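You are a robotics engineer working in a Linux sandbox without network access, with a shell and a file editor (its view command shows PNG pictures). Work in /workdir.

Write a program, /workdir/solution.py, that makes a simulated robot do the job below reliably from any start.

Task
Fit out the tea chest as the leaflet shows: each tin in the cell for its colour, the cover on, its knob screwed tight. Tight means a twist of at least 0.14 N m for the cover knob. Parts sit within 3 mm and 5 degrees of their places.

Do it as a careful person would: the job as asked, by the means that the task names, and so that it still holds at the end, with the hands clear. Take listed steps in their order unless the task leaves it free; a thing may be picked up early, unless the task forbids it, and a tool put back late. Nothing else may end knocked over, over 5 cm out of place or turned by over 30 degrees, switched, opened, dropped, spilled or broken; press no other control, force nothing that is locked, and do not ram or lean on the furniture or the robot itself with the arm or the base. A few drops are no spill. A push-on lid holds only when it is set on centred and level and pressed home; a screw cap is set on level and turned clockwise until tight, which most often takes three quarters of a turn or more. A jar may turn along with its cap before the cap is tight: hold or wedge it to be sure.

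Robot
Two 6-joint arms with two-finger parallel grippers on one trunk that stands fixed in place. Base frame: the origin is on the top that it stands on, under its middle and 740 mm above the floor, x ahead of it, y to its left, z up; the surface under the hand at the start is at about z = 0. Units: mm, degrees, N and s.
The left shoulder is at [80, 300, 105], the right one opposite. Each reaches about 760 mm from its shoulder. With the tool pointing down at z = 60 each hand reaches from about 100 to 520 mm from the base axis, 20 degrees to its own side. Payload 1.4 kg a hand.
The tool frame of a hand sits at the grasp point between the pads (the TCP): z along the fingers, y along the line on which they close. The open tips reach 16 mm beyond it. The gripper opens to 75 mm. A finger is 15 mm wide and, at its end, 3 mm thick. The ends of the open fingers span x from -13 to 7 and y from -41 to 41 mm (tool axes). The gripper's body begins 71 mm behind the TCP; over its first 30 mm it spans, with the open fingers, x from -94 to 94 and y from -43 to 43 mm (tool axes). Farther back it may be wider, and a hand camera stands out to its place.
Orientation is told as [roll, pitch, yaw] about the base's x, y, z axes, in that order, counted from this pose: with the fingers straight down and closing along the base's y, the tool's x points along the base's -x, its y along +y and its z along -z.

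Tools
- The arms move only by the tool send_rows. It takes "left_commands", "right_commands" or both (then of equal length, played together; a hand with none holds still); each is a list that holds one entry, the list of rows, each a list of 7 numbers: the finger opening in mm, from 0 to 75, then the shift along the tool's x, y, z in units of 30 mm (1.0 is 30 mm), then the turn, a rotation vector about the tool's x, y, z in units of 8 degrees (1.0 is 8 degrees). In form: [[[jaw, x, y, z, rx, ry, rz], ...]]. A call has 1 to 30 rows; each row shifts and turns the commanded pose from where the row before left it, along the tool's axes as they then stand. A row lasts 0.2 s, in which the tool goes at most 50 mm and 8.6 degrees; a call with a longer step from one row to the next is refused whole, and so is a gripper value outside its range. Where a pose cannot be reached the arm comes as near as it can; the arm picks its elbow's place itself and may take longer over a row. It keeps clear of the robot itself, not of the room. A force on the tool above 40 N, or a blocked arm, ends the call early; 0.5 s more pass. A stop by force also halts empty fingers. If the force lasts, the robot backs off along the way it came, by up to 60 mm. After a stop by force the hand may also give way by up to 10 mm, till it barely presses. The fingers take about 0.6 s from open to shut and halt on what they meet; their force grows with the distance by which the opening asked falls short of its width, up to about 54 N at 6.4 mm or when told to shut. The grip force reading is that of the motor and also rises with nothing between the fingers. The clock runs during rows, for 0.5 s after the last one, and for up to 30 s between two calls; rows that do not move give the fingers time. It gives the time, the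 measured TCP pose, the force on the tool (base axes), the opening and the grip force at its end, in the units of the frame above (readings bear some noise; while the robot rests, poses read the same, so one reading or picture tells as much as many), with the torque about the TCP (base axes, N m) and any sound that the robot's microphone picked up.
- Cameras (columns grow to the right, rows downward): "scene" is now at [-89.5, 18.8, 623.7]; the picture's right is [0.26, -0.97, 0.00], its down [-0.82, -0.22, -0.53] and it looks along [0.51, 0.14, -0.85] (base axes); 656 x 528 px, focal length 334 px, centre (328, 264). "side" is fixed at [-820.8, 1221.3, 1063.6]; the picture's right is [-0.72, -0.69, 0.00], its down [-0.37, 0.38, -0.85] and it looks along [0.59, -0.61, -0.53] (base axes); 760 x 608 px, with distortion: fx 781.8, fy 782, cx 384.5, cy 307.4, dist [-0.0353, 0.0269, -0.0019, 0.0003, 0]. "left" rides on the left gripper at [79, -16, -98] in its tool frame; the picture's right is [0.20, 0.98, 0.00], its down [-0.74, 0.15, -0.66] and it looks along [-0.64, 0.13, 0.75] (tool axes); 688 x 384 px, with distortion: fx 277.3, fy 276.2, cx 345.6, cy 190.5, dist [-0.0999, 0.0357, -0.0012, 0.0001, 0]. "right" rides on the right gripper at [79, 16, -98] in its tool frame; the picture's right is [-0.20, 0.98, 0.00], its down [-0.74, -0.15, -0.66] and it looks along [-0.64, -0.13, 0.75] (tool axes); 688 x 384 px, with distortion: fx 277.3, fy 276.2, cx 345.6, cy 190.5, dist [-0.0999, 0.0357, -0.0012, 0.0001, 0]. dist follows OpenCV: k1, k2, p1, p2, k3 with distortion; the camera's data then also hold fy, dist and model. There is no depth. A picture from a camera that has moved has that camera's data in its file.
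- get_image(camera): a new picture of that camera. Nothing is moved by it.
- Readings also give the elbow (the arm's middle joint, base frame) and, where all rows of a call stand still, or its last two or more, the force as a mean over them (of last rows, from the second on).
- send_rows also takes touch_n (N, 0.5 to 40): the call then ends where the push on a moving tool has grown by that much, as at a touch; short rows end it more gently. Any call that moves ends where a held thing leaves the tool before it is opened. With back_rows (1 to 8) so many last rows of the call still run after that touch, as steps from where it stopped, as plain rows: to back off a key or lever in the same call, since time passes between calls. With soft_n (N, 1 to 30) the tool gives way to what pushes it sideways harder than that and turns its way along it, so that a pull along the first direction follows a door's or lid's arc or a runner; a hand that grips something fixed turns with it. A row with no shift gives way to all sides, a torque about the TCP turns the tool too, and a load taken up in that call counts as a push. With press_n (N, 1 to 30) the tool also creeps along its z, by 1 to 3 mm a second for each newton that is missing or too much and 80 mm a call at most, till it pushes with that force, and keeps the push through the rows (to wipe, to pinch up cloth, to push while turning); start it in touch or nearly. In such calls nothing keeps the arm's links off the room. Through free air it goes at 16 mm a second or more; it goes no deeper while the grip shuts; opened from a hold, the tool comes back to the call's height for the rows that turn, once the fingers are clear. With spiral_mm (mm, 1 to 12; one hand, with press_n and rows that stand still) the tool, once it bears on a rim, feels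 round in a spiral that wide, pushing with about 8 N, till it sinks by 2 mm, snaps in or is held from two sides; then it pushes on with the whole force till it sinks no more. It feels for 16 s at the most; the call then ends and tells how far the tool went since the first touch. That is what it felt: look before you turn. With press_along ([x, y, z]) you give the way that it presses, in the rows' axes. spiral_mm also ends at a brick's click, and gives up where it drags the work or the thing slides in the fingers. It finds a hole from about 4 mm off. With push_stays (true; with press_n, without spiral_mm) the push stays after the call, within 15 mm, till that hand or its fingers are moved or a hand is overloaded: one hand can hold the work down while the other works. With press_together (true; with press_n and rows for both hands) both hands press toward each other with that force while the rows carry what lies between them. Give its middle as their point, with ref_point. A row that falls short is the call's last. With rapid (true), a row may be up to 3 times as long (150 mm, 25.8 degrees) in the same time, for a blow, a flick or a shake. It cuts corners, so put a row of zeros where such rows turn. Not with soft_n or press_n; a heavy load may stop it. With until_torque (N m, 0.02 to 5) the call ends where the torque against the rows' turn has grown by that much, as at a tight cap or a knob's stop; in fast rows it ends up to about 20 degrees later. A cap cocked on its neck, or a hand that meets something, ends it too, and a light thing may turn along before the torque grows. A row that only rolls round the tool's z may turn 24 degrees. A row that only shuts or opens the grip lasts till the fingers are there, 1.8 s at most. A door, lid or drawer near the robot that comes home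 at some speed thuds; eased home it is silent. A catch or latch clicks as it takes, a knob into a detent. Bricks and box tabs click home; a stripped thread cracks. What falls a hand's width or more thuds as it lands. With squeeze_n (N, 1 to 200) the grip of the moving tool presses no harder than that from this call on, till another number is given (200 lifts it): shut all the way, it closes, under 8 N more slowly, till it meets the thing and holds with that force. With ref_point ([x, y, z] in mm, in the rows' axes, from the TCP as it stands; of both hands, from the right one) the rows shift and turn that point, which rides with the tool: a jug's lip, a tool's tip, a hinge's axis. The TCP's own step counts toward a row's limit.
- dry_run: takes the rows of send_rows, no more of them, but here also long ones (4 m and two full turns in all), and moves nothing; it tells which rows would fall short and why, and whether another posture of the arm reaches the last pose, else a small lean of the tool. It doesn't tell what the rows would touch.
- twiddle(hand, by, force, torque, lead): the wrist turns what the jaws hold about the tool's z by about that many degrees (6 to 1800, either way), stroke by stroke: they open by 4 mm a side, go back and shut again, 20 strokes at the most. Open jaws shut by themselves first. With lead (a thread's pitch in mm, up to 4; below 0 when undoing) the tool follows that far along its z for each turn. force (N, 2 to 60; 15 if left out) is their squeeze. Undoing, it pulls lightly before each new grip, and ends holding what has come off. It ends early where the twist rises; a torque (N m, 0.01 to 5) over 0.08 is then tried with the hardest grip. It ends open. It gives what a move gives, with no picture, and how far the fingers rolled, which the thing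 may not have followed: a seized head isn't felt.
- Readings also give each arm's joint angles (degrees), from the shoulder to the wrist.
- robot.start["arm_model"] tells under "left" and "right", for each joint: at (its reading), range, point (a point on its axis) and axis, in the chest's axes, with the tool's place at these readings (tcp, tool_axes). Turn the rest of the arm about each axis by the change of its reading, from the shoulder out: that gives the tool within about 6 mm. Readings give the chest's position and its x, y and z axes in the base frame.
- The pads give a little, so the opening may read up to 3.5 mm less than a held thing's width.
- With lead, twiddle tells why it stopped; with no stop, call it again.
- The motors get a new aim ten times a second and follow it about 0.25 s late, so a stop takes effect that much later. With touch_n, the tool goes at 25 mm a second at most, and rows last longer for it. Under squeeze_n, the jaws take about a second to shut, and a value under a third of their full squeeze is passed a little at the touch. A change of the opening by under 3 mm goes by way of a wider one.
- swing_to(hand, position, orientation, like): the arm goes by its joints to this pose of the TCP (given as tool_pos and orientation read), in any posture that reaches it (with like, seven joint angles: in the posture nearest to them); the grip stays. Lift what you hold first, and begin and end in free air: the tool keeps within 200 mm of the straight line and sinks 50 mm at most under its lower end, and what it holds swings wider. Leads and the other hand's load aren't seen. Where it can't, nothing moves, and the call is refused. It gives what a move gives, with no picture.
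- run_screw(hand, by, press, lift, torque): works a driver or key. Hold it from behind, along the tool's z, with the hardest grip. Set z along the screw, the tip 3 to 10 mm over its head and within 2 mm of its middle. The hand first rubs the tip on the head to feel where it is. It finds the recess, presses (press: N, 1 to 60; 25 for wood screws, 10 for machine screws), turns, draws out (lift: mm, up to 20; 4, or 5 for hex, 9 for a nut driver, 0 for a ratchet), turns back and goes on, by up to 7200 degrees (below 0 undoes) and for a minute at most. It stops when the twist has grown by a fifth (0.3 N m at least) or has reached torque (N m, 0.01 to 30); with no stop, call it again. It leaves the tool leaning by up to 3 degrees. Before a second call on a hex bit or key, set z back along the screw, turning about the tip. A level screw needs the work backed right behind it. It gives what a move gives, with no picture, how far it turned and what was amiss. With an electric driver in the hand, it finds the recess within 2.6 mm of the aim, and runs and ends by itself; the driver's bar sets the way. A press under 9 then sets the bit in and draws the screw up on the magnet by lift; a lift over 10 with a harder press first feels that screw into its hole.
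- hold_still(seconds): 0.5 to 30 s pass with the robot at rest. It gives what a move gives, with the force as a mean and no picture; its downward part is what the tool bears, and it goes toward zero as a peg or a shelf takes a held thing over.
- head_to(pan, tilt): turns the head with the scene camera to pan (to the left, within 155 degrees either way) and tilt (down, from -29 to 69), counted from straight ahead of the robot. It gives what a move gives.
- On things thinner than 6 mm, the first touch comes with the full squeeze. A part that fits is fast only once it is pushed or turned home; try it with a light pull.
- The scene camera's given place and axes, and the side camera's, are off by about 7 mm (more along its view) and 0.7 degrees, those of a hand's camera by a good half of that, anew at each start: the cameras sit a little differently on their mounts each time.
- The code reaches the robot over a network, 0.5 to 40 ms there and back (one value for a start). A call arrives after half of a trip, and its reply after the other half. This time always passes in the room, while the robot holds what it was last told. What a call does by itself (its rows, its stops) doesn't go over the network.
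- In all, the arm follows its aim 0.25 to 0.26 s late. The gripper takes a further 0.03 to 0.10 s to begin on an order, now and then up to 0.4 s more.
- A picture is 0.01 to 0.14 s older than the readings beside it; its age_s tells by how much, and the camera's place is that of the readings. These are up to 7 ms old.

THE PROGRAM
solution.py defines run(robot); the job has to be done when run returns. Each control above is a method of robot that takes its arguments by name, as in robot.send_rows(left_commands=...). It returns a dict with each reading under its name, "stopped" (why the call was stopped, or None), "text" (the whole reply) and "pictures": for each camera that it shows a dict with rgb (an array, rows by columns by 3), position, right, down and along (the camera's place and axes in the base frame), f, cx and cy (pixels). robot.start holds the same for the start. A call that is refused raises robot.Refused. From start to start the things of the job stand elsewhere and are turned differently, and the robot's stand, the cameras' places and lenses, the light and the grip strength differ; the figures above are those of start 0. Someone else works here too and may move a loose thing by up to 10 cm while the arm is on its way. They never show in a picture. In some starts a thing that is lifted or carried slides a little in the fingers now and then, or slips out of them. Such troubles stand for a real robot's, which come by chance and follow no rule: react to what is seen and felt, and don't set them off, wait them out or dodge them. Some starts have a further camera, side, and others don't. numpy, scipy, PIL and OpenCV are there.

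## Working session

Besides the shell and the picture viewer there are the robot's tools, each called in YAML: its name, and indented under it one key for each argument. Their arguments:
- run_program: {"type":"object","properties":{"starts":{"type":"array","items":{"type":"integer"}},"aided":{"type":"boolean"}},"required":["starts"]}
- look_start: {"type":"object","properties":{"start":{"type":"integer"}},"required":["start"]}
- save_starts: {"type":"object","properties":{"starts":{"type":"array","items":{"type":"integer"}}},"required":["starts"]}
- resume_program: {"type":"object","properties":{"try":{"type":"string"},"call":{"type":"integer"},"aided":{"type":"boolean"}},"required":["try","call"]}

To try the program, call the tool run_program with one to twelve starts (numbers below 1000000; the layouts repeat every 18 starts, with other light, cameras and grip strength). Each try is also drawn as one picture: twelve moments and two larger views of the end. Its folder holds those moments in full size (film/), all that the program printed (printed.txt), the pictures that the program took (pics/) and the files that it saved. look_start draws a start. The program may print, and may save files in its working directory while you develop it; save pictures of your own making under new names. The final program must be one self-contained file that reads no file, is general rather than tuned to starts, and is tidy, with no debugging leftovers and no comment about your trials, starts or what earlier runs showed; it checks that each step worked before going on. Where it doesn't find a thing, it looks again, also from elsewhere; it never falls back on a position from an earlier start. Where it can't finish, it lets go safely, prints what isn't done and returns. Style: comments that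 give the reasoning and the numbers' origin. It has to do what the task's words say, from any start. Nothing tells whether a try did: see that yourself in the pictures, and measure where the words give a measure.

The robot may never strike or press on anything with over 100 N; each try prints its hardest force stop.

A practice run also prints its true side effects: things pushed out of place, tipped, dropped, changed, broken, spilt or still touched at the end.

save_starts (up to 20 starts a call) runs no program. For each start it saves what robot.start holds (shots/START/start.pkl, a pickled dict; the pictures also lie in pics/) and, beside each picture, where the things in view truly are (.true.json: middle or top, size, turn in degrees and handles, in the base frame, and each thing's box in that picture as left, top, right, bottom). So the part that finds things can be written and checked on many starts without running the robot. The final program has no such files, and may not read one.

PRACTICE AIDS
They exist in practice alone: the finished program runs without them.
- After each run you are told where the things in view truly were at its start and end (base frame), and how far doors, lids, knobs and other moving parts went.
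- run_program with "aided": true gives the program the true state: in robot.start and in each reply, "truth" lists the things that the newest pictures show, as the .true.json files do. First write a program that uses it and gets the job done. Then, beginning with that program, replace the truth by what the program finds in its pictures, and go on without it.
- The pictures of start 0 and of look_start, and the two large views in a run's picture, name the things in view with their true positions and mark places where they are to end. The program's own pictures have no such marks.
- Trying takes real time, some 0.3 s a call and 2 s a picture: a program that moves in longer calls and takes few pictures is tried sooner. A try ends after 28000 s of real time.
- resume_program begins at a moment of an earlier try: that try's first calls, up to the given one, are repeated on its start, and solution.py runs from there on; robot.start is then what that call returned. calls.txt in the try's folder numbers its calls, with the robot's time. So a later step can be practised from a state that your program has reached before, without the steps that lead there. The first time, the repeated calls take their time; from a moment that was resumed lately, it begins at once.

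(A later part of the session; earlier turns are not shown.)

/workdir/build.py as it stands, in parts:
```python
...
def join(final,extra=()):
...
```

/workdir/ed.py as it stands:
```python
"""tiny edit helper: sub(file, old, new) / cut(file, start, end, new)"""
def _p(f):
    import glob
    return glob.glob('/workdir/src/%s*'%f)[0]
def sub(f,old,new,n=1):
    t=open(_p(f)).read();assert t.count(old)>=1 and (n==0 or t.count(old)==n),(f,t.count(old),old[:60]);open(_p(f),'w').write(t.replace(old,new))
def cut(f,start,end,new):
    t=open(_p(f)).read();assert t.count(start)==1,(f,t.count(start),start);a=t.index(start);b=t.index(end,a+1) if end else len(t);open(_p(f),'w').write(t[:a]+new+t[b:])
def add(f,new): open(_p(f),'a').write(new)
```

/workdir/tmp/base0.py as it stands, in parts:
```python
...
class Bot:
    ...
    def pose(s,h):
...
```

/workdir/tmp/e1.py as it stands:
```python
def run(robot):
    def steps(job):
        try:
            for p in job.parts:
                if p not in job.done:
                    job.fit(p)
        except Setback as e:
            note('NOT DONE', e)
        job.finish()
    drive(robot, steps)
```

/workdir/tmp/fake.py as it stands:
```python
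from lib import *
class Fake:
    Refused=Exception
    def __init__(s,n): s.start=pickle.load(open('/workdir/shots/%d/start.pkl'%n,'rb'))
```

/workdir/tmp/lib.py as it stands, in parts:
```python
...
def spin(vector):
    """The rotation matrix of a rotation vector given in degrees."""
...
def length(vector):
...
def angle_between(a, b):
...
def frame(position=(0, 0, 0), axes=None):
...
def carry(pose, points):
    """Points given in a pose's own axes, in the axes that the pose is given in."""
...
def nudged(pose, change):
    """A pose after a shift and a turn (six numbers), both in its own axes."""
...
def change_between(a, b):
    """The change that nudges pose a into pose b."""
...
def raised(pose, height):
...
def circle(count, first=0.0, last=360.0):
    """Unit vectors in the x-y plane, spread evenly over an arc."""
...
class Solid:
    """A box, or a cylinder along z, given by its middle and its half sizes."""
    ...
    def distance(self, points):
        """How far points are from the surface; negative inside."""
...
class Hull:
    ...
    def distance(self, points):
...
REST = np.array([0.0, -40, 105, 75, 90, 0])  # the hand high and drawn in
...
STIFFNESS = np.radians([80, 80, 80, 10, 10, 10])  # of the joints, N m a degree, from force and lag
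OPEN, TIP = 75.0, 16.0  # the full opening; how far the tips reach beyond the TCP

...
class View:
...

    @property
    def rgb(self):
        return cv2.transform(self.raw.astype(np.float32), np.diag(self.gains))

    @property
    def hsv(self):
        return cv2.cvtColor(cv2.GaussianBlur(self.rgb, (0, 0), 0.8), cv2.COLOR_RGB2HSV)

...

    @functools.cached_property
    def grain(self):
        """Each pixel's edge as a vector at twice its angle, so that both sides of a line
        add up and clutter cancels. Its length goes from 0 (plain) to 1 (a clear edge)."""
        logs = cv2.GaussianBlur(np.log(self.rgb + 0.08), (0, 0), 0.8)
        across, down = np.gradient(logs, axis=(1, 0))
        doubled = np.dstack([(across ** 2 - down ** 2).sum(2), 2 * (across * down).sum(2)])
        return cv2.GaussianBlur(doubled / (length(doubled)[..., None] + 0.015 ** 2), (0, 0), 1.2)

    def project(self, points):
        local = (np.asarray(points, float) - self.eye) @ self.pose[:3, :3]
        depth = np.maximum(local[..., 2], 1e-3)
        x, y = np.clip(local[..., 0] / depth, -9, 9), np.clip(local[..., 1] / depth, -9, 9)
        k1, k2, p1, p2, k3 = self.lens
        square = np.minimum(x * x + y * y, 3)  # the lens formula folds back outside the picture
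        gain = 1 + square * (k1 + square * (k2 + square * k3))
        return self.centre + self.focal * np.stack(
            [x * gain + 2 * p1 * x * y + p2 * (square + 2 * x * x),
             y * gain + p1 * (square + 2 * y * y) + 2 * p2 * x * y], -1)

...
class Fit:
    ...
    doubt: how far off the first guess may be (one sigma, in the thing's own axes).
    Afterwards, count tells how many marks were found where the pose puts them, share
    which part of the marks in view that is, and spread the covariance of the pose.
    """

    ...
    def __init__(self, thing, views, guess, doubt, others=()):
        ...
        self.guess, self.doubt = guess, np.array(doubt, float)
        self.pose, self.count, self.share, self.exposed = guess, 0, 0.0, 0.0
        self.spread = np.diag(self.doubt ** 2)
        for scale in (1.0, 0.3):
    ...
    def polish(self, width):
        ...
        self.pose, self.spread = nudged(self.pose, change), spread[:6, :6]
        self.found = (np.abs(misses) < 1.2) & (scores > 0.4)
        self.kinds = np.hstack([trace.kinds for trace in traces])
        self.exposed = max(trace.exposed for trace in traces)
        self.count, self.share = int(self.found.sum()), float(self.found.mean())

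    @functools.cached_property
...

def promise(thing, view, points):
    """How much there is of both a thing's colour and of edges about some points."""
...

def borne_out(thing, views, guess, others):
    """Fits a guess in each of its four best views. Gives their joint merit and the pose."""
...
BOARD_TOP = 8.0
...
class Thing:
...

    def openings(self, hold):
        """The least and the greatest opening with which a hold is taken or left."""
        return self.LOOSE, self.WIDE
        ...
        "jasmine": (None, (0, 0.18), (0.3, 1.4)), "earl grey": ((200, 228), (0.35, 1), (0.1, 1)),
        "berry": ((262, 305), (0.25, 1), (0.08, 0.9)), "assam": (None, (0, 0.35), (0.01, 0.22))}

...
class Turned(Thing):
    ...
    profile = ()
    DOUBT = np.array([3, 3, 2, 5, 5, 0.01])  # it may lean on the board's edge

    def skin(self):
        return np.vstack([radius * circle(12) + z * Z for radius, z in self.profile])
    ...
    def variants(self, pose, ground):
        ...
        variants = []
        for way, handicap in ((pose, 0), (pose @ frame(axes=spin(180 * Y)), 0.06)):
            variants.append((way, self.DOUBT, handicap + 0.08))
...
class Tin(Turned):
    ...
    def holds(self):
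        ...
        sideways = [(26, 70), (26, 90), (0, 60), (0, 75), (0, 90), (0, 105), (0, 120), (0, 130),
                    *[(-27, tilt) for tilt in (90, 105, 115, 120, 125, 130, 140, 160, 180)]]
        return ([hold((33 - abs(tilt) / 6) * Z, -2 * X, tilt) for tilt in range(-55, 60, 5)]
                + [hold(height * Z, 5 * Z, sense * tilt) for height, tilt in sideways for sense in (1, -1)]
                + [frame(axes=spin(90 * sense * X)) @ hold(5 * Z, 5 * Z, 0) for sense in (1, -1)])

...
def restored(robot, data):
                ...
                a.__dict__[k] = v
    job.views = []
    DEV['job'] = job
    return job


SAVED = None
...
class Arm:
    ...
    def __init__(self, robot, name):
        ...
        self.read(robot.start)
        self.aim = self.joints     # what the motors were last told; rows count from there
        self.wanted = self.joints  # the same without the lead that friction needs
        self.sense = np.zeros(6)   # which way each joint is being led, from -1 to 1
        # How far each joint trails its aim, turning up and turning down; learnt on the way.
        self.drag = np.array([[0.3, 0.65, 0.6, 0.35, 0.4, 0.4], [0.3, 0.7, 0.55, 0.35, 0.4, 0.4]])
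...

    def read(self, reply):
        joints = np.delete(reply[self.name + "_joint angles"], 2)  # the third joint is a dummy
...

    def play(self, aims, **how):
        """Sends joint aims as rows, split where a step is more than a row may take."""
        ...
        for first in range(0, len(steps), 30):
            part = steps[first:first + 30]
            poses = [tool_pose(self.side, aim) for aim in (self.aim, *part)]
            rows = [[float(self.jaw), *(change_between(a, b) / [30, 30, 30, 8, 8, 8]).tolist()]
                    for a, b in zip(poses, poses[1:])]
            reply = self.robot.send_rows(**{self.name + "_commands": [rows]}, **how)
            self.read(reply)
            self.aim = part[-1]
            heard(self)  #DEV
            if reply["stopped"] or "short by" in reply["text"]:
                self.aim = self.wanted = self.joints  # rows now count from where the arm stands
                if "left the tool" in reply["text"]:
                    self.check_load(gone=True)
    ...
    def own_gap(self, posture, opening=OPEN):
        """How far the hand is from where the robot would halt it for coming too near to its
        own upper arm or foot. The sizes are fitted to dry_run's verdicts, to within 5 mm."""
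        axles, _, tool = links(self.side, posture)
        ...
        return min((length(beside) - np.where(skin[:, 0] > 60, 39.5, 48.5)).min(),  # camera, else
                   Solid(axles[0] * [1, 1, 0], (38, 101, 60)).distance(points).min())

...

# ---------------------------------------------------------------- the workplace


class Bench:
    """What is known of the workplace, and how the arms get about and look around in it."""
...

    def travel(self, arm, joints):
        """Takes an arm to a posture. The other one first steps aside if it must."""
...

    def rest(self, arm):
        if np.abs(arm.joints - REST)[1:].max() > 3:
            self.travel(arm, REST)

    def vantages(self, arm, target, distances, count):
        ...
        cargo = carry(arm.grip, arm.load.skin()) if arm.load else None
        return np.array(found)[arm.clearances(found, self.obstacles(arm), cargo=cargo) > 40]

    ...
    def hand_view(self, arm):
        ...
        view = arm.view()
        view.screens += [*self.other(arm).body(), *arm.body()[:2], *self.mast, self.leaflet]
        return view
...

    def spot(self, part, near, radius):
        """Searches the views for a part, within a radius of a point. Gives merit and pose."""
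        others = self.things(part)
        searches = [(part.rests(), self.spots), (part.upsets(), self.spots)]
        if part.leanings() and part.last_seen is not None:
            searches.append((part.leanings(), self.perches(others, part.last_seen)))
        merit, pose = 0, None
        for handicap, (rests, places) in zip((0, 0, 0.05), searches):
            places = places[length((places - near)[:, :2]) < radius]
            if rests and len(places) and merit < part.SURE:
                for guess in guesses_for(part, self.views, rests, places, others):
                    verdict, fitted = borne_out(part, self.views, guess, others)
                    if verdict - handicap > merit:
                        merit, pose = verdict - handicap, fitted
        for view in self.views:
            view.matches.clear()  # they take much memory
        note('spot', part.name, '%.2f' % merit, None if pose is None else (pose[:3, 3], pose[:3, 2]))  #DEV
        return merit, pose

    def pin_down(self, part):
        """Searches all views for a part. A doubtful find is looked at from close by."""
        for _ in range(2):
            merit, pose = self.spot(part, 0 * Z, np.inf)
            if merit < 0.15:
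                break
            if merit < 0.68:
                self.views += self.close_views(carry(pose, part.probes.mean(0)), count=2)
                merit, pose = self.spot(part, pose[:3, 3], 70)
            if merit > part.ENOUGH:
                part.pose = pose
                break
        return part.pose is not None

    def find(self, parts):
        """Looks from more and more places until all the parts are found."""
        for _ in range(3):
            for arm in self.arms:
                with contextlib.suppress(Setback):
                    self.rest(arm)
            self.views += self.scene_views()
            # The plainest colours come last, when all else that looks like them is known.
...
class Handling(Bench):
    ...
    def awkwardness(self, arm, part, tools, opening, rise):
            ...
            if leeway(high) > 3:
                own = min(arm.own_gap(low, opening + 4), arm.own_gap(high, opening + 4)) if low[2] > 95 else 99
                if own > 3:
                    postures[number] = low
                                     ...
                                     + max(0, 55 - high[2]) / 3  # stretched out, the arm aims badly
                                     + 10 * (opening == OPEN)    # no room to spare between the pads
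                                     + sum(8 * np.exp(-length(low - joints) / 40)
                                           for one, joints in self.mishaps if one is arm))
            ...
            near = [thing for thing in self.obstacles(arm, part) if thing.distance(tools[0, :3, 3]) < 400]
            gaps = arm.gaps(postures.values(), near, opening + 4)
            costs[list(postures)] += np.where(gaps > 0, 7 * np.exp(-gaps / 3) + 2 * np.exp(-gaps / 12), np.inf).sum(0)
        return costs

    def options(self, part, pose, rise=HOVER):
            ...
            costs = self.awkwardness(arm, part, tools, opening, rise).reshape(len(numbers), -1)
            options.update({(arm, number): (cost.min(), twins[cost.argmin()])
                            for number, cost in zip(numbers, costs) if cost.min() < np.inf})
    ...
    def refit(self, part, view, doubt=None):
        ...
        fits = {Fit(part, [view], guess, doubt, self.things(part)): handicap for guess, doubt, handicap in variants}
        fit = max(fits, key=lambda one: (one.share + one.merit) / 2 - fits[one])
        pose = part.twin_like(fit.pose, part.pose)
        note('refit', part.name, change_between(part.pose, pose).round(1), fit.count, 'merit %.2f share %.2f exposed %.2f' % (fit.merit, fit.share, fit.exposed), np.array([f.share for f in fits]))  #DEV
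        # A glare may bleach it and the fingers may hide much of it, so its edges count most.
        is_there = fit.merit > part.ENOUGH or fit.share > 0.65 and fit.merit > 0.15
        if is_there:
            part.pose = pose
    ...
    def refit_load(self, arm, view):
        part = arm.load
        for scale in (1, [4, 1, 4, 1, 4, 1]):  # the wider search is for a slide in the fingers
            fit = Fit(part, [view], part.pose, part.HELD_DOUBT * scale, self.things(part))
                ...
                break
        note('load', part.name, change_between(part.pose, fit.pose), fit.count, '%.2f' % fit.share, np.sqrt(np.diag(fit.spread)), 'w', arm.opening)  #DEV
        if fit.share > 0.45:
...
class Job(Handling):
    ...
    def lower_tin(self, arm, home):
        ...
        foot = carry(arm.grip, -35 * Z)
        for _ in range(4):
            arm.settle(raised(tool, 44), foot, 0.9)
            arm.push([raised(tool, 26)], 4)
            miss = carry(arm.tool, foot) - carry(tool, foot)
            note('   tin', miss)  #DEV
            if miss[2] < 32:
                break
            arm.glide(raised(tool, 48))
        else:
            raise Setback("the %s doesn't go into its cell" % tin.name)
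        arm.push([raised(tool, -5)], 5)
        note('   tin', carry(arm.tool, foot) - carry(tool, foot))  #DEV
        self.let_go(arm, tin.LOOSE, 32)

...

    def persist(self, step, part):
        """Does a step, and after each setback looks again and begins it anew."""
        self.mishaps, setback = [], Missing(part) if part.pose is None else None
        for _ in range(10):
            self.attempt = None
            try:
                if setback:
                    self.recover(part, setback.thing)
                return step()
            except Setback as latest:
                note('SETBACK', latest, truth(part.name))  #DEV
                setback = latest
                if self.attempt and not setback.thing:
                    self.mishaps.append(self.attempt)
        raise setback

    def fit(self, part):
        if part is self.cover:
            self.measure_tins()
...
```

View /workdir/tmp/a.png

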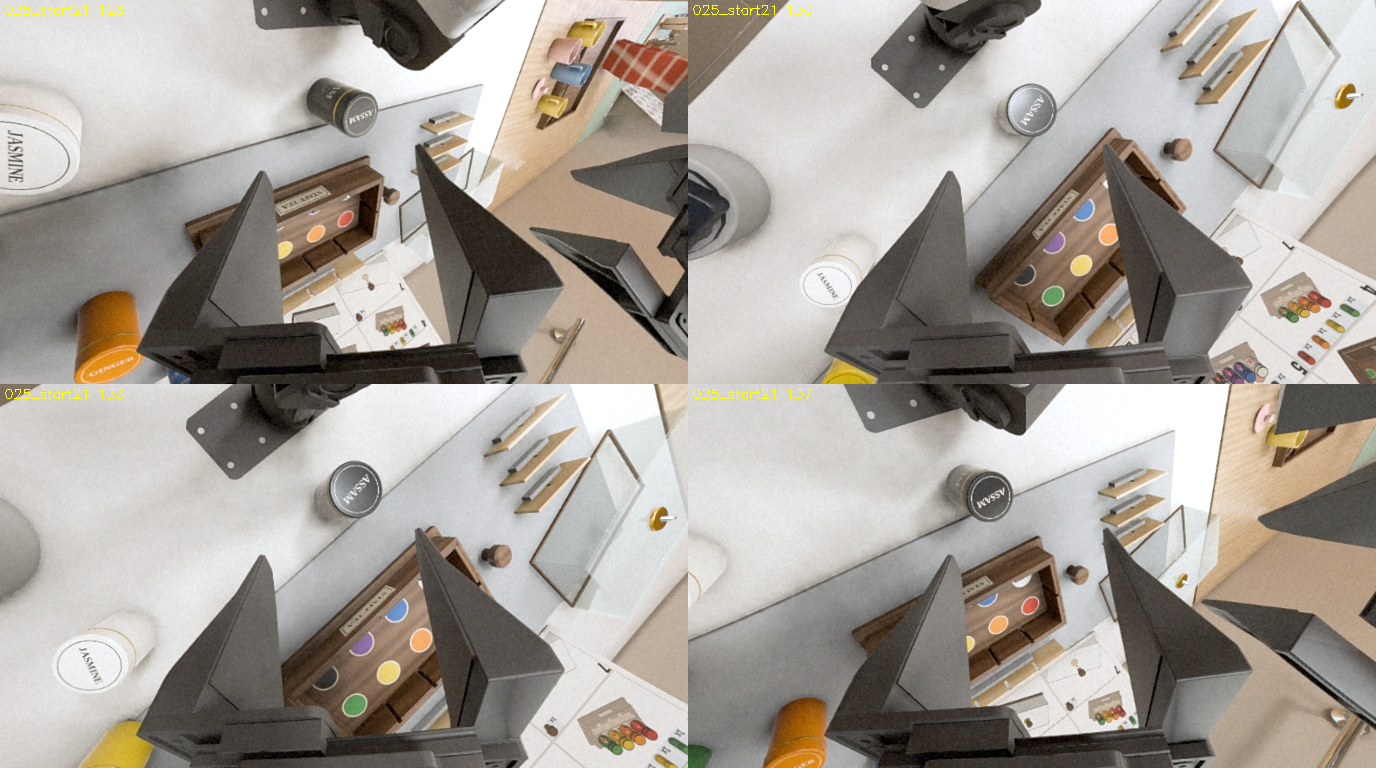

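```bash
cd /workdir && cat > tmp/x.py <<'EOF'
from ed import *
# 1 row rounding
sub('50','''        self.aim = self.joints     # what the motors were last told; rows count from there
        self.wanted = self.joints  # the same without the lead that friction needs
        self.sense = np.zeros(6)   # which way each joint is being led, from -1 to 1
''','''        self.start_afresh()
''')
sub('50','''    def read(self, reply):''','''    def start_afresh(self):
        """At the start and after a stop, rows count from where the arm stands."""
        self.aim = self.joints     # what the motors were last told
        self.wanted = self.joints  # the same without the lead that friction needs
        self.sense = np.zeros(6)   # which way each joint is being led, from -1 to 1
        self.commanded = tool_pose(self.side, self.joints)  # the sum of all rows

    def read(self, reply):''')
sub('50','''            part = steps[first:first + 30]
            poses = [tool_pose(self.side, aim) for aim in (self.aim, *part)]
            rows = [[float(self.jaw), *(change_between(a, b) / [30, 30, 30, 8, 8, 8]).tolist()]
                    for a, b in zip(poses, poses[1:])]
''','''            rows = [self.row_to(aim) for aim in steps[first:first + 30]]
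''')
sub('50','''            self.aim = part[-1]
''','')
sub('50','''                self.aim = self.wanted = self.joints  # rows now count from where the arm stands
''','''                self.start_afresh()
''')
sub('50','''    def play(self, aims, **how):''','''    def row_to(self, aim):
        """The next row. The robot reads three decimals, so what they leave out goes into the next one."""
        row = (change_between(self.commanded, tool_pose(self.side, aim)) / ROW_UNITS).round(3)
        self.aim, self.commanded = aim, nudged(self.commanded, row * ROW_UNITS)
        return [float(self.jaw), *row.tolist()]

    def play(self, aims, **how):''')
sub('20','''OPEN, TIP =''','''ROW_UNITS = np.array([30.0, 30, 30, 8, 8, 8])  # the mm and degrees that a 1 in a row stands for
OPEN, TIP =''')
# 2 both feet
sub('50','''own upper arm or foot. The''','''own upper arm or to a foot. The''')
sub('50','''                   Solid(axles[0] * [1, 1, 0], (38, 101, 60)).distance(points).min())''',
'''                   Solid(axles[0] * [1, 1, 0], (38, 101, 60)).distance(points).min(),
                   Solid(axles[0] * [1, -1, 0], (38, 101, 60)).distance(points).min() - 6)''')
sub('70','''                own = min(arm.own_gap(low, opening + 4), arm.own_gap(high, opening + 4)) if low[2] > 95 else 99
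''','''                own = min(arm.own_gap(low, opening + 4), arm.own_gap(high, opening + 4))
''')
# 3 travel
cut('60','    def travel(self, arm, joints):','    def rest(self, arm):','''    def asides(self, arm):
        """The postures into which an arm can step aside."""
        postures = [REST + [swing, 0, 0, 0, 0, 0] for swing in (0, -25, -50, -80, 25)]
        return list(itertools.compress(postures, arm.clearances(postures, self.fixtures) > 20))

    def elbow_room(self, arm, postures):
        """For each posture of an arm, how far the other arm can get out of its way."""
        other = self.other(arm)
        return np.max([arm.clearances(postures, other.body(aside)[2:]) for aside in self.asides(other)], 0)

    def travel(self, arm, joints):
        """Takes an arm to a posture. The other one first steps aside if it must."""
        other = self.other(arm)
        asides = [other.joints, *self.asides(other)]
        rooms = [arm.clearances([arm.joints, joints], other.body(aside)[2:]) for aside in asides]
        for aside, (now, then) in sorted(zip(asides, rooms), key=lambda pair: -min(pair[1][1], 80)):
            way = then > APART and arm.route(joints, self.obstacles(arm) + other.body(aside, 20))
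            if way and aside is not other.joints:
                retreat = now > APART and other.route(aside, self.obstacles(other) + arm.body(margin=20))
                if not retreat:
                    continue
                other.move(retreat, other.pace)
            if way:
                return arm.move(way, arm.pace)
        if joints is REST or arm.is_resting:
            raise Setback("there is no free way for the %s arm" % arm.name)
        self.rest(arm)  # from there it leaves the other one most room to move
        return self.travel(arm, joints)

''')
sub('60','''        if np.abs(arm.joints - REST)[1:].max() > 3:
''','''        if not arm.is_resting:
''')
sub('50','''    @property
    def pace(self):''','''    @property
    def is_resting(self):
        return np.abs(self.joints - REST)[1:].max() < 4

    @property
    def pace(self):''')
sub('60','''class Bench:''','''APART = 33.0  # the robot halts its arms where their models are about 25 mm apart


class Bench:''')
sub('60','''the workplace


APART''','''the workplace

APART''')
sub('60','''        return np.array(found)[arm.clearances(found, self.obstacles(arm), cargo=cargo) > 40]''',
'''        room = np.minimum(arm.clearances(found, self.obstacles(arm), cargo=cargo), self.elbow_room(arm, found))
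        return np.array(found)[room > 40]''')
sub('70','''            gaps = arm.gaps(postures.values(), near, opening + 4)
''','''            gaps = arm.gaps(postures.values(), near, opening + 4)
            if length(tools[0, :3, 3] - shoulder(-arm.side)) < 250:
                gaps = np.vstack([gaps, self.elbow_room(arm, postures.values()) - APART - 10])
''')
sub('60','''*arm.body()[:2], *self.mast, self.leaflet]''','''*arm.body()[:3], *self.mast, self.leaflet]''')
# 4 lines, colour
cut('30','''    @functools.cached_property
    def merit(self):''','def promise(','''    @functools.cached_property
    def colour(self):
        """From 0 to 1: how well the thing's colour shows."""
        probes = carry(self.pose, self.thing.probes)
        likes = np.hstack([self.thing.probe(view, probes)[view.shows(probes, [*self.others, *view.screens])]
                           for view in self.views])
        return min(1, likes.mean() / 0.7) if len(likes) else 0.7

    @property
    def shape(self):
        """From 0 to 1: how well its edges show."""
        return self.share * min(1, self.exposed / 0.4)

    @property
    def merit(self):
        return self.shape * self.colour


''')
sub('30','''        self.found = (np.abs(misses) < 1.2) & (scores > 0.4)
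        self.kinds = np.hstack([trace.kinds for trace in traces])
        self.exposed = max(trace.exposed for trace in traces)
        self.count, self.share = int(self.found.sum()), float(self.found.mean())
''','''        found = (np.abs(misses) < 1.2) & (scores > 0.4)
        self.count, self.share = int(found.sum()), float(found.mean())
        self.lines = (found - 0.5) @ (np.hstack([trace.kinds for trace in traces]) == ANY_LINE)
        self.exposed = max(trace.exposed for trace in traces)
''')
sub('30','''        self.pose, self.count, self.share, self.exposed = guess, 0, 0.0, 0.0
''','''        self.pose = guess
        self.count = self.share = self.lines = self.exposed = 0
''')
sub('30','''    Afterwards, count tells how many marks were found where the pose puts them, share
    which part of the marks in view that is, and spread the covariance of the pose.
''','''    Afterwards, spread is the covariance of the pose, exposed tells which part of the marks
    is in view, count how many were found where the pose puts them, and share which part of
    those in view that is. lines tells how many marks on printed lines were found beyond
    half of them; that is what tells a tin's top from its foot.
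''')
cut('30','def borne_out(',None,'''def borne_out(thing, views, guess, doubt, others):
    """Fits a guess in each of its four best views. Gives their joint merit and the pose."""
    points = carry(guess, thing.probes)
    weights = np.array([(view.sharpness(points) * view.shows(points, others)).mean() for view in views])
    best = [k for k in np.argsort(-weights)[:4] if weights[k] > 0.1]
    fits = [Fit(thing, [views[k]], guess, doubt, others) for k in best]
    shapes = weights[best] * [fit.shape * (1 + 0.005 * fit.lines) for fit in fits]
    if not shapes.any():
        return 0.0, guess
    change = np.average([change_between(guess, fit.pose) for fit in fits], 0, shapes ** 3)
    colour = np.mean(sorted(fit.colour for fit in fits)[-2:])  # in some views a glare bleaches it
    note('  borne', thing.name, guess[:3, 3].round(), round(angle_between(guess[:3, 2], Z)), np.array(best), weights[best], shapes / weights[best], np.array([fit.colour for fit in fits]), '-> %.2f' % (colour * shapes.sum() / (weights[best].sum() + 0.3)))  #DEV
    return colour * shapes.sum() / (weights[best].sum() + 0.3), nudged(guess, change)
''')
sub('60','''        others = self.things(part)
        searches''','''        others = self.things(part) + self.mast[:2]
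        searches''')
sub('60','''                    verdict, fitted = borne_out(part, self.views, guess, others)
''','''                    doubt = part.DOUBT.copy()
                    if not handicap:  # on the ground, its height is known
                        doubt[:3] += (0.5 - doubt[:3]) * guess[2, :3] ** 2
                    verdict, fitted = borne_out(part, self.views, guess, doubt, others)
''')
sub('40','(None, (0, 0.35), (0.01, 0.22))','(None, (0, 0.35), (0.01, 0.26))')
sub('40','''spin(180 * Y)), 0.06)):''','''spin(180 * Y)), 0.14)):''')
sub('70','''(one.share + one.merit) / 2 - fits[one])''','''(one.share + one.merit) / 2 + 0.02 * one.lines - fits[one])''')
sub('70','''fit.share > 0.65 and fit.merit > 0.15
''','''fit.share > 0.65 and (fit.merit > 0.15 or fit.lines > 8)
''')
sub('70','''exposed %.2f' % (fit.merit, fit.share, fit.exposed), np''','''exposed %.2f lines %d' % (fit.merit, fit.share, fit.exposed, fit.lines), np''')
# 5 load
sub('40','''  # it may lean on the board's edge
''','''  # it may lean on the board's edge
    HELD_DOUBT = np.array([2.5, 1.5, 2.5, 2.5, 2.5, 0.2])  # the pads touch it in two spots only
''')
cut('70','''        part = arm.load
        for scale in (1,''','''        note('load',''','''        part, fits = arm.load, []
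        for scale in (1, [4, 1, 4, 1, 4, 1], 0.6):  # the wide search is for a slide in the fingers
            fits.append(Fit(part, [view], part.pose, part.HELD_DOUBT * scale, self.things(part)))
            if fits[-1].share > 0.8:
                break
        fit = max(fits, key=lambda one: one.share + 0.04 * (one is fits[0]))
''')
cut('80','''        for _ in range(4):
            arm.settle(raised(tool, 44), foot, 0.9)''','''        arm.push([raised(tool, -5)], 5)''','''        arm.settle(raised(tool, 44), foot, 0.9)
        arm.push([raised(tool, 26)], 4)
        # If it has come down on a divider or a wall, it is slid about on that until it drops in.
        for offsets in np.split(np.linspace(4, 12, 24)[:, None] * circle(24, 0, 3 * 360), 8):
            miss = carry(arm.tool, foot) - carry(tool, foot)
            note('   tin', miss)  #DEV
            if miss[2] < 32.5:
                break
            arm.push([frame(offset - miss * [0.7, 0.7, 0]) @ raised(tool, 27) for offset in offsets], 3)
        else:
            raise Setback("the %s doesn't go into its cell" % tin.name)
''')
# 6 holds
sub('40','''                + [frame(axes=spin(90 * sense * X))''','''                + [hold(-31 * Z, 11 * Z, sense * tilt) for tilt in range(105, 131, 5) for sense in (1, -1)]
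                + [frame(axes=spin(90 * sense * X))''')
sub('40','''(90, 105, 115, 120, 125, 130, 140, 160, 180)''','''(90, 105, 120, 130, 140, 160, 180)''')
# 8 mishaps
cut('80','''    def persist(self, step, part):''','''    def fit(self, part):''','''    def persist(self, step, part):
        """Does a step, and after each setback looks again and begins it anew."""
        self.mishaps, setback = [], Missing(part) if part.pose is None else None
        for _ in range(10):
            self.attempt = None
            try:
                if setback:
                    self.recover(part, setback.thing)
                return step()
            except Setback as latest:
                note('SETBACK', latest, truth(part.name))  #DEV
                # A thing that goes missing once says nothing against the way that was tried.
                if self.attempt and (setback or not latest.thing):
                    self.mishaps.append(self.attempt)
                setback = latest
        raise setback

''')
sub('45','''    job.views = []
''','''    job.views = []
    for a in job.arms:
        if length(change_between(a.commanded, tool_pose(a.side, a.aim))) > 0.1:
            a.commanded = tool_pose(a.side, a.aim)
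''')
EOF
PYTHONPATH=. python3 tmp/x.py; ./build.py lib; cd tmp; cat > s1.py <<'EOF'
from off import *
import sys,re
watchdog(570)
for run in sys.argv[1:]:
    job,_=bench(run);s=int(run.split('start')[1]);t0=time.time()
    first=int(re.search(r'\[(\d+) \d+\] +borne',open('/workdir/runs/%s/log.txt'%run).read())[1])
    vals={a.side:a.calibration.values for a in job.arms}
    N=[n for n in numbers(run) if n<=first]
    V=[load(run,n,vals) for n in N]
    job.views=[v for v in V[:-3] if 'side' in v.d]+V[-3:]
    for v in job.views:
        v.screens+=(v.arms[v.d['side']<0].body()[:3]+job.mast+[job.leaflet]) if 'side' in v.d else job.mast[:2]
    for p in job.parts: p.pose=None
    out=[];note('RUN',run)
    for p in sorted(job.parts,key=lambda one:(one is job.knob,one.colour[0] is None)):
        m,p.pose=job.spot(p,0*Z,np.inf)
        if p.pose is None: out.append(p.name[:3]+' NONE');continue
        e,t=min((length(c-p.place),t) for c,t,y in true_of(s,p,job));a=abs(angle_between(p.pose[:3,2],Z)-t)
        out.append('%s%d'%(p.name[:3],100*m)+('(%.0fmm %.0f)'%(e,a) if e>5 or a>20 else ''))
    print(run[-2:],' '.join(out),'%.0fs'%(time.time()-t0),flush=True)
EOF
rm -f log.txt; (OMP_NUM_THREADS=1 python3 s1.py 025_start18 025_start21 026_start19 026_start23 023_start20 > o1.txt 2>&1 & OMP_NUM_THREADS=1 python3 s1.py 026_start24 026_start26 026_start29 026_start33 020_start25 > o2.txt 2>&1; wait); cat o1.txt o2.txt
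```

```text
18 lon84 sho78 sho66 sho66(5mm 0) bre77 gin80 lem77 min71 ear75 ber67 cov80 jas64 ass88 kno88 42s
21 lon85 sho71 sho66 sho62(6mm 2) bre67 gin77 lem88 min76 ear76 ber72(10mm 1) cov76 jas76 ass65 kno87 40s
19 lon83 sho69(11mm 0) sho64 sho56(360mm 0) bre70 gin76 lem89 min76 ear69 ber79 cov80 jas50(16mm 2) ass67 kno89 88s
23 lon86 sho80 sho72(7mm 1) sho71 bre83 gin75 lem80 min73 ear74 ber74 cov78 jas64(5mm 9) ass77 kno86 76s
20 lon84 sho86 sho84 sho83 bre68(7mm 1) gin76 lem71 min75 ear79 ber67 cov83 jas50(193mm 96) ass80 kno81 80s
24 lon86 sho67(8mm 1) sho63 sho62 bre71 gin73 lem72 min77 ear69 ber68 cov26(248mm 1) jas68 ass81 kno85 38s
26 lon83 sho77 sho75 sho74 bre74 gin69 lem82 min75(5mm 1) ear69 ber80 cov75(9mm 0) jas78 ass90 kno88 57s
29 lon86 sho75 sho72 sho79 bre70 gin63 lem74 min68 ear73 ber76 cov82 jas81 ass76(6mm 1) kno89 88s
33 lon87 sho66(7mm 0) sho66 sho70 bre71 gin77 lem81 min71 ear78 ber73 cov84 jas71 ass86 kno85 48s
25 lon85 sho76 sho74 sho74 bre82 gin69 lem80 min74 ear81 ber72 cov81 jas61 ass77 kno87 72s
```

```bash
cd /workdir/tmp; cat > s2.sh <<'EOF'
rm -rf w$1; mkdir w$1; cd w$1; OMP_NUM_THREADS=1 PYTHONPATH=.. python3 ../s1.py $1 >/dev/null; grep -E "$2" log.txt | sed 's/  */ /g; s/array//g; s/^.* borne//' | cut -c1-150
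EOF
(bash s2.sh 026_start19 "short divider 3|jasm" > o1.txt & bash s2.sh 023_start20 jasm > o2.txt; wait); cat o1.txt o2.txt; grep -h "spot jasm" ../runs/023_start20/log.txt | head -5 | sed 's/  */ /g; s/array//g';  grep -h "spot short" ../runs/026_start19/log.txt | head -8 | sed 's/  */ /g; s/array//g'; grep -h "spot cover" ../runs/026_start24/log.txt | head -8 | sed 's/  */ /g; s/array//g'
```

```text
[107 138] spot jasmine tin 0.50 (([ 373.28, -599.35, 38.34]), ([ 0.95, -0.3 , -0.11]))
[348 491] spot jasmine tin 0.25 (([ 454.62, -467.86, 44.32]), ([ 0.01, -0.13, 0.99]))
[351 498] spot jasmine tin 0.27 (([ 391.55, -575.45, 31.16]), ([1. , 0.03, 0.08]))
[354 506] spot jasmine tin 0.33 (([ 485.62, -498.72, 37.61]), ([-0.12, 0.98, -0.17]))
[357 515] spot jasmine tin 0.32 (([ 484.73, -498.99, 37.22]), ([-0.15, 0.98, -0.13]))
[107 139] spot short divider 1 0.67 (([292.38, 414.78, 25.83]), ([-0., 0., 1.]))
[113 154] spot short divider 1 0.77 (([294.03, 424.42, 26.3 ]), ([-0. , 0.01, 1. ]))
[113 154] spot short divider 2 0.78 (([248.74, 424.22, 26.64]), ([-0.01, 0. , 1. ]))
[113 154] spot short divider 3 0.70 (([339.87, 426.29, 28.02]), ([ 0.01, -0. , 1. ]))
[122 178] spot cover 0.80 (([483.74, 463.99, 7.75]), ([0.05, 0.03, 1. ]))Traceback (most recent call last):
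  File "/workdir/tmp/w026_start19/../s1.py", line 1, in <module>
    from off import *
  File "/workdir/tmp/off.py", line 1, in <module>
    from lib import *
  File "/workdir/tmp/lib.py", line 12, in <module>
    import cv2
ModuleNotFoundError: No module named 'cv2'
Traceback (most recent call last):
  File "/workdir/tmp/w023_start20/../s1.py", line 1, in <module>
    from off import *
  File "/workdir/tmp/off.py", line 1, in <module>
    from lib import *
  File "/workdir/tmp/lib.py", line 12, in <module>
    import cv2
ModuleNotFoundError: No module named 'cv2'
grep: log.txt: No such file or directory
grep: log.txt: No such file or directory
```

```bash
cd /workdir/tmp; sed -i 's/PYTHONPATH=\.\. //' s2.sh; (bash s2.sh 026_start19 "short divider 3|jasm" > o1.txt & bash s2.sh 023_start20 jasm > o2.txt; wait); cat o1.txt o2.txt; python3 -c "
from off import *
job,_=bench('023_start20')
for t in job.tins: print(t.name,true_of(20,t,job))"; grep -h "TRUTH" ../runs/023_start20/log.txt | head -3
```

```text
 short divider 3 [-72. 227. 19.] 0 [23 28 29 31] [1.09 0.54 0.48 0.43] [0.55 0.66 0.64 0.49] [1 1 1 1] -> 0.52
 short divider 3 [-72. 259. 19.] 0 [23 28 29 31] [0.89 0.51 0.46 0.43] [0.64 0.69 0.63 0.58] [1. 1. 1. 0.89] -> 0.56
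 short divider 3 [-67. 475. 19.] 0 [22 29 28 27] [0.94 0.35 0.29 0.26] [0.63 0.62 0.39 0.2 ] [1. 0.8 1. 1. ] -> 0.46
 short divider 3 [-71. 159. 19.] 0 [23 28 29 31] [1.09 0.6 0.53 0.45] [0.54 0.73 0.7 0.45] [1 1 1 1] -> 0.54
 short divider 3 [-73. 291. 19.] 0 [23 28 29 31] [0.6 0.48 0.44 0.42] [0.56 0.6 0.73 0.59] [1. 1. 1. 0.6] -> 0.53
[125 0] spot short divider 3 0.56 (([-72.61, 256.76, 18.97]), ([-0., 0., 1.]))
 jasmine tin [ 249. -210. 43.] 0 [26 21 5 10] [0.96 0.57 0.55 0.51] [0.25 0.28 0.28 0.39] [1 1 1 1] -> 0.26
 jasmine tin [-75. 467. 35.] 0 [22 29 27 28] [0.93 0.35 0.31 0.22] [0.39 0.24 0.36 0.19] [1. 1. 0. 1.] -> 0.28
 jasmine tin [408. 580. 35.] 0 [ 9 22 8 2] [0.45 0.42 0.41 0.4 ] [0.56 0.24 0.72 0.3 ] [1 1 1 1] -> 0.39
 jasmine tin [226. 18. 43.] 0 [6 4 3 7] [1.18 1.09 1.05 1.02] [0.3 0.23 0.22 0.29] [1 1 1 1] -> 0.24
 jasmine tin [183. -50. 35.] 0 [ 7 27 9 5] [1.22 0.97 0.82 0.73] [0.26 0.19 0.04 0.1 ] [1 1 1 1] -> 0.15
 jasmine tin [ 154. -323. 24.] 90 [21 19 20 10] [0.44 0.38 0.38 0.31] [0.55 0.53 0.51 0.58] [1 1 1 1] -> 0.45
 jasmine tin [ 170. -318. 24.] 90 [21 19 20 10] [0.45 0.4 0.4 0.39] [0.4 0.68 0.71 0.65] [1 1 1 1] -> 0.51
 jasmine tin [222. 414. 32.] 90 [12 13 1 8] [0.6 0.58 0.51 0.5 ] [0.64 0.45 0.6 0.24] [1 1 1 1] -> 0.43
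 jasmine tin [ 174. -306. 24.] 90 [21 10 19 20] [0.46 0.42 0.4 0.4 ] [0.62 0.47 0.55 0.57] [1 1 1 1] -> 0.47
 jasmine tin [ 154. -303. 24.] 90 [21 10 19 20] [0.45 0.35 0.35 0.35] [0.53 0.5 0.64 0.64] [1 1 1 1] -> 0.48
[125 0] spot jasmine tin 0.51 (([ 169.67, -319.09, 23.7 ]), ([1. , 0.09, 0.03]))
 jasmine tin [ 500. -472. 43.] 0 [ 0 8 25 7] [0.61 0.57 0.55 0.53] [0.45 0.56 0.54 0.51] [1 1 1 1] -> 0.45
 jasmine tin [ 508. -484. 35.] 0 [ 0 8 25 7] [0.59 0.55 0.54 0.51] [0.51 0.58 0.49 0.52] [1 1 1 1] -> 0.46
 jasmine tin [ 363. -552. 43.] 0 [25 6 12 17] [0.63 0.48 0.46 0.46] [0.19 0.22 0.29 0.24] [1 1 1 1] -> 0.20
 jasmine tin [ 496. -464. 43.] 180 [ 0 8 25 7] [0.62 0.58 0.56 0.54] [0.42 0.4 0.44 0.57] [1 1 1 1] -> 0.40
 jasmine tin [ 508. -480. 35.] 180 [ 0 8 25 7] [0.59 0.55 0.54 0.52] [0.39 0.45 0.52 0.47] [1 1 1 1] -> 0.40
 jasmine tin [ -0. -236. 24.] 90 [ 9 32 30 20] [0.48 0.4 0.35 0.28] [0.56 0.2 0.19 0.24] [1 1 1 1] -> 0.27
 jasmine tin [ -4. 268. 24.] 90 [24 31 30 27] [0.58 0.44 0.43 0.37] [0.38 0.37 0.23 0.54] [1 1 1 1] -> 0.32
 jasmine tin [ 359. -604. 32.] 90 [17 6 13 19] [0.42 0.4 0.37 0.36] [0.65 0.33 0.56 0.91] [1 1 1 1] -> 0.51
[107 0] spot jasmine tin 0.51 (([ 359.59, -608.54, 32.59]), ([ 0.94, -0.31, -0.11]))
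breakfast tin [(array([ 410.51, -537.09,   43.  ]), 0, 105.0)]
ginger tin [(array([ 198.68, -324.92,   43.  ]), 0, -119.0)]
lemon tin [(array([ 136.46, -597.87,   24.  ]), 90, 88.0)]
mint tin [(array([ 298.48, -564.  ,   43.  ]), 0, 118.0)]
jasmine tin [(array([ 498.56, -475.16,   43.  ]), 0, -5.0)]
earl grey tin [(array([ 138.53, -504.87,   24.  ]), 90, 89.0)]
berry tin [(array([ 240.61, -405.96,   43.  ]), 0, 38.0)]
assam tin [(array([ 398.58, -446.08,   43.  ]), 0, -27.0)]
```

```bash
cd /workdir && cat > tmp/x.py <<'EOF'
from ed import *
cut('60','    def spot(self, part, near, radius):','    def find(self, parts):','''    def spot(self, part, near, radius):
        """Searches the views for a part, within a radius of a point. Gives its finds, the
        best one first."""
        others = self.things(part) + self.mast[:2]
        ground = self.spots[self.spots[:, 2] >= BOARD_TOP * (part in self.dividers)]  # racks stand on the board
        searches = [(part.rests(), ground, 0), (part.upsets(), ground, 0)]
        if part.leanings() and part.last_seen is not None:
            searches.append((part.leanings(), self.perches(others, part.last_seen), 0.05))
        finds = []
        for rests, places, handicap in searches:
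            places = places[length((places - near)[:, :2]) < radius]
            if rests and len(places) and all(find.merit < part.SURE for find in finds):
                for guess in guesses_for(part, self.views, rests, places, others):
                    doubt = part.DOUBT.copy()
                    if not handicap:  # on the ground, its height is known
                        doubt[:3] += (0.5 - doubt[:3]) * guess[2, :3] ** 2
                    merit, pose = borne_out(part, self.views, guess, doubt, others)
                    finds.append(Find(merit - handicap, pose))
        for view in self.views:
            view.matches.clear()  # they take much memory
        finds.sort(key=lambda find: -find.merit)
        note('spot', part.name, *[('%.2f' % merit, pose[:3, 3].round(), pose[:3, 2]) for merit, pose in finds[:1]])  #DEV
        return finds

    def pin_down(self, part):
        """Searches all views for a part. Doubtful finds are looked at from close by, one
        after the other, until one of them convinces."""
        best, visited = Find(part.ENOUGH, None), []
        for find in self.spot(part, 0 * Z, np.inf):
            place = carry(find.pose, part.probes.mean(0))
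            if best.merit > 0.62 or find.merit < 0.2 or len(visited) == 4:
                break
            if all(length(place - other) > 70 for other in visited):
                visited.append(place)
                if find.merit < 0.68:
                    self.views += self.close_views(place, count=2)
                closer = [find] if find.merit >= 0.68 else self.spot(part, place, 70)
                best = max([best, *closer], key=lambda one: one.merit)
        part.pose = best.pose
        return part.pose is not None

''')
sub('60','''APART = 33.0''','''Find = collections.namedtuple("Find", "merit pose")
APART = 33.0''')
sub('40','''                + [hold(-31 * Z, 11 * Z, sense * tilt) for tilt in range(105, 131, 5) for sense in (1, -1)]
''','''                + [hold(31 * end * Z, 11 * Z, sense * (90 - end * slant))
                   for slant in range(15, 41, 5) for end in (1, -1) for sense in (1, -1)]
''')
sub('40','''    def openings(self, hold):
        return (OPEN''','''    def frailty(self, hold):
        # Between its ends the pads have no room to spare, and on its rim they have little of it.
        return 10 * (abs(hold[2, 1]) > 0.7) + 6 * (abs(hold[2, 3]) > 33.5)

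    def openings(self, hold):
        return (OPEN''')
sub('40','''    def openings(self, hold):
        """The least''','''    def frailty(self, hold):
        """What a hold adds to the awkwardness of a move by being less sure than the others."""
        return 0

    def openings(self, hold):
        """The least''')
sub('70','''                                     + 10 * (opening == OPEN)    # no room to spare between the pads
''','')
sub('70','''(cost.min(), twins[cost.argmin()])''','''(cost.min() + part.frailty(holds[number]), twins[cost.argmin()])''')
EOF
PYTHONPATH=. python3 tmp/x.py; ./build.py tmp/e1.py runs/026_start19/ck_419_minttin.pk; sed -i 's/m,p.pose=job.spot(p,0\*Z,np.inf)/m,p.pose=(job.spot(p,0*Z,np.inf)+[(0,None)])[0]/' tmp/s1.py
```

```text
(no output)
```

resume_program:
  try: "026_start19"
  call: 419
  aided: true

```text
start 19: the program ran to its end; ended at 1101 s after 241 calls; force stops 0; side effects: none; picture: runs/028_start19/film.png
truly, at the start (base frame, mm): long divider middle [478.0, 115.0, 27.0], turned -90.0 degrees; short divider middle [248.0, 415.0, 27.0], turned -90.0 degrees; short divider middle [293.0, 415.0, 27.0], turned -90.0 degrees; short divider middle [338.0, 415.0, 27.0], turned -90.0 degrees; breakfast tea tin middle [450.0, -247.0, 43.0], turned 13.0 degrees; ginger tea tin middle [185.0, 255.0, 40.0], turned -68.0 degrees; lemon tea tin middle [364.0, -136.0, 43.0], turned 100.0 degrees; mint tea tin middle [182.0, -133.0, 39.0], turned -102.0 degrees; jasmine tea tin middle [150.0, -319.0, 24.0], turned -82.0 degrees; earl grey tea tin middle [364.0, -377.0, 35.0], turned -32.0 degrees; berry tea tin middle [286.0, -241.0, 43.0], turned 87.0 degrees; assam tea tin middle [620.0, -171.0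, 35.0], turned 86.0 degrees; chest cover middle [443.0, 407.0, 56.0], turned -90.0 degrees; cover knob middle [218.0, 53.0, 24.0], turned 63.0 degrees; sugar pot lid middle [255.0, 867.0, 15.0], turned -90.0 degrees; sugar pot middle [155.0, 867.0, 26.0], turned -125.0 degrees
truly, at the end (base frame, mm): long divider middle [338.0, 115.0, 37.0], turned -90.0 degrees; short divider middle [338.0, 116.0, 37.0], turned 180.0 degrees; short divider middle [338.0, 171.0, 37.0], turned 180.0 degrees; short divider middle [338.0, 60.0, 37.0], turned 180.0 degrees; breakfast tea tin middle [365.0, 200.0, 53.0], turned 44.0 degrees; ginger tea tin middle [368.0, 142.0, 53.0], turned -1.0 degrees; lemon tea tin middle [367.0, 88.0, 53.0], turned 175.0 degrees; mint tea tin middle [366.0, 33.0, 53.0], turned -177.0 degrees; jasmine tea tin middle [312.0, 199.0, 53.0], turned 113.0 degrees; earl grey tea tin middle [312.0, 145.0, 53.0], turned -3.0 degrees; berry tea tin middle [309.0, 90.0, 53.0], turned 75.0 degrees; assam tea tin middle [310.0, 34.0, 53.0], turned 116.0 degrees; chest cover middle [338.0, 116.0, 66.0], turned -91.0 degrees; cover knob middle [338.0, 116.0, 117.0], turned -53.0 degrees; tea chest middle [338.0, 115.0, 33.0], turned -90.0 degrees; prep board middle [363.0, 115.0, 11.0], turned -90.0 degrees
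```

```bash
cd /workdir; ./sm 028; ./lg 028 . 170 | sed '/CHECKPOINT jasm/q' | grep -v "CHECKP\|settled" | head -50
```

```text
== 028_start19: [659 1099] knob real
[423 603] SETBACK the jasmine tin lies otherwise than it seemed [([150, -319, 24], -82, 90)]
[419 0] plan jasmine tin 1 60.8 right (([425., -228., 32.]), ([0.31, -0.95, 0.])) tilt 115 [-10 0 -36.] [-10 11 128 70 84 -26.] [34 27 97 60 116 -73.]
[423 603] refit jasmine tin [-2 -2 -0.1 -0.7 0.3 0.] 67 merit 0.92 share 0.92 exposed 0.73 lines 4 [0.92 0.92 0.74 0.69]
[423 603] SETBACK the jasmine tin lies otherwise than it seemed [([150.0, -319.0, 24.0], -82.0, 90)]
[424 606] plan jasmine tin 3 59.4 right (([425., -228., 32.]), ([-0.5 , 0.87, 0.])) tilt 105 [-11 0 -34.] [-19 7 131 70 75 -37.] [-5 36 80 71 80 54.]
[428 639] refit jasmine tin [-0.3 0.5 0.5 0 0.1 -0.] 67 merit 0.93 share 0.93 exposed 0.72 lines 4 [0.94 0.93 0.74 0.73]
[431 643] at hold [-0.2 -0.1 -1 -0.1 0.3 -0.2] 55.0
[432 644] gripped 46.6 [0 0.2 0.7 -0 0.1 0.1]
[436 652] load jasmine tin [0.8 0.18 0.1 0.41 -3.13 -0.] 71 0.89 [0.21 0.06 0.07 0.12 0.24 0.2] w 46.6
[440 658] plan jasmine tin 46 16.7 left home tilt 45 [1 0 27.] [57 52 59 21 89 -2.] [58 -9 142 41 136 -94.]
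[445 670] refit jasmine tin [-0.1 -0.9 -1.3 -0.3 -0.2 -0.] 115 merit 0.89 share 0.89 exposed 1.00 lines 18 [0.89 0.89 0.88 0.87]
[448 674] at hold [1.5 1.7 0.1 -0.1 0 -0.1] 62.5
[453 679] gripped 46.8 [-0.9 0 -0 -0.1 -0.1 0.]
[458 689] load jasmine tin [1.87 -0.16 0.31 0.52 0.42 0.] 84 0.93 [0.26 0.27 0.21 0.48 0.48 0.2] w 46.8
[458 689] chest [0.5 -1.27 -0.75 0.04 0.07 0.05] 143 0.94 [0.09 0.1 0.15 0.06 0.1 0.06]
[460 691] tin [-0.16 -0.23 25.47]
[461 693] tin [2.13 -0.07 0.02]
[466 697] chest [0.37 -0.09 -0.64 -0.01 -0.17 -0.13] 150 0.89 [0.08 0.08 0.12 0.05 0.09 0.05]
[466 697] refit jasmine tin [1.8 -1 -0.3 -0.3 0.2 0.] 122 merit 1.00 share 1.00 exposed 0.98 lines 22 [1.]
```

```bash
cd /workdir && ./build.py tmp/e1.py && rm -rf tmp/w0* && df -h . | tail -1
```

```text
/dev/vda        252G  3.2G   78G   4% /
```

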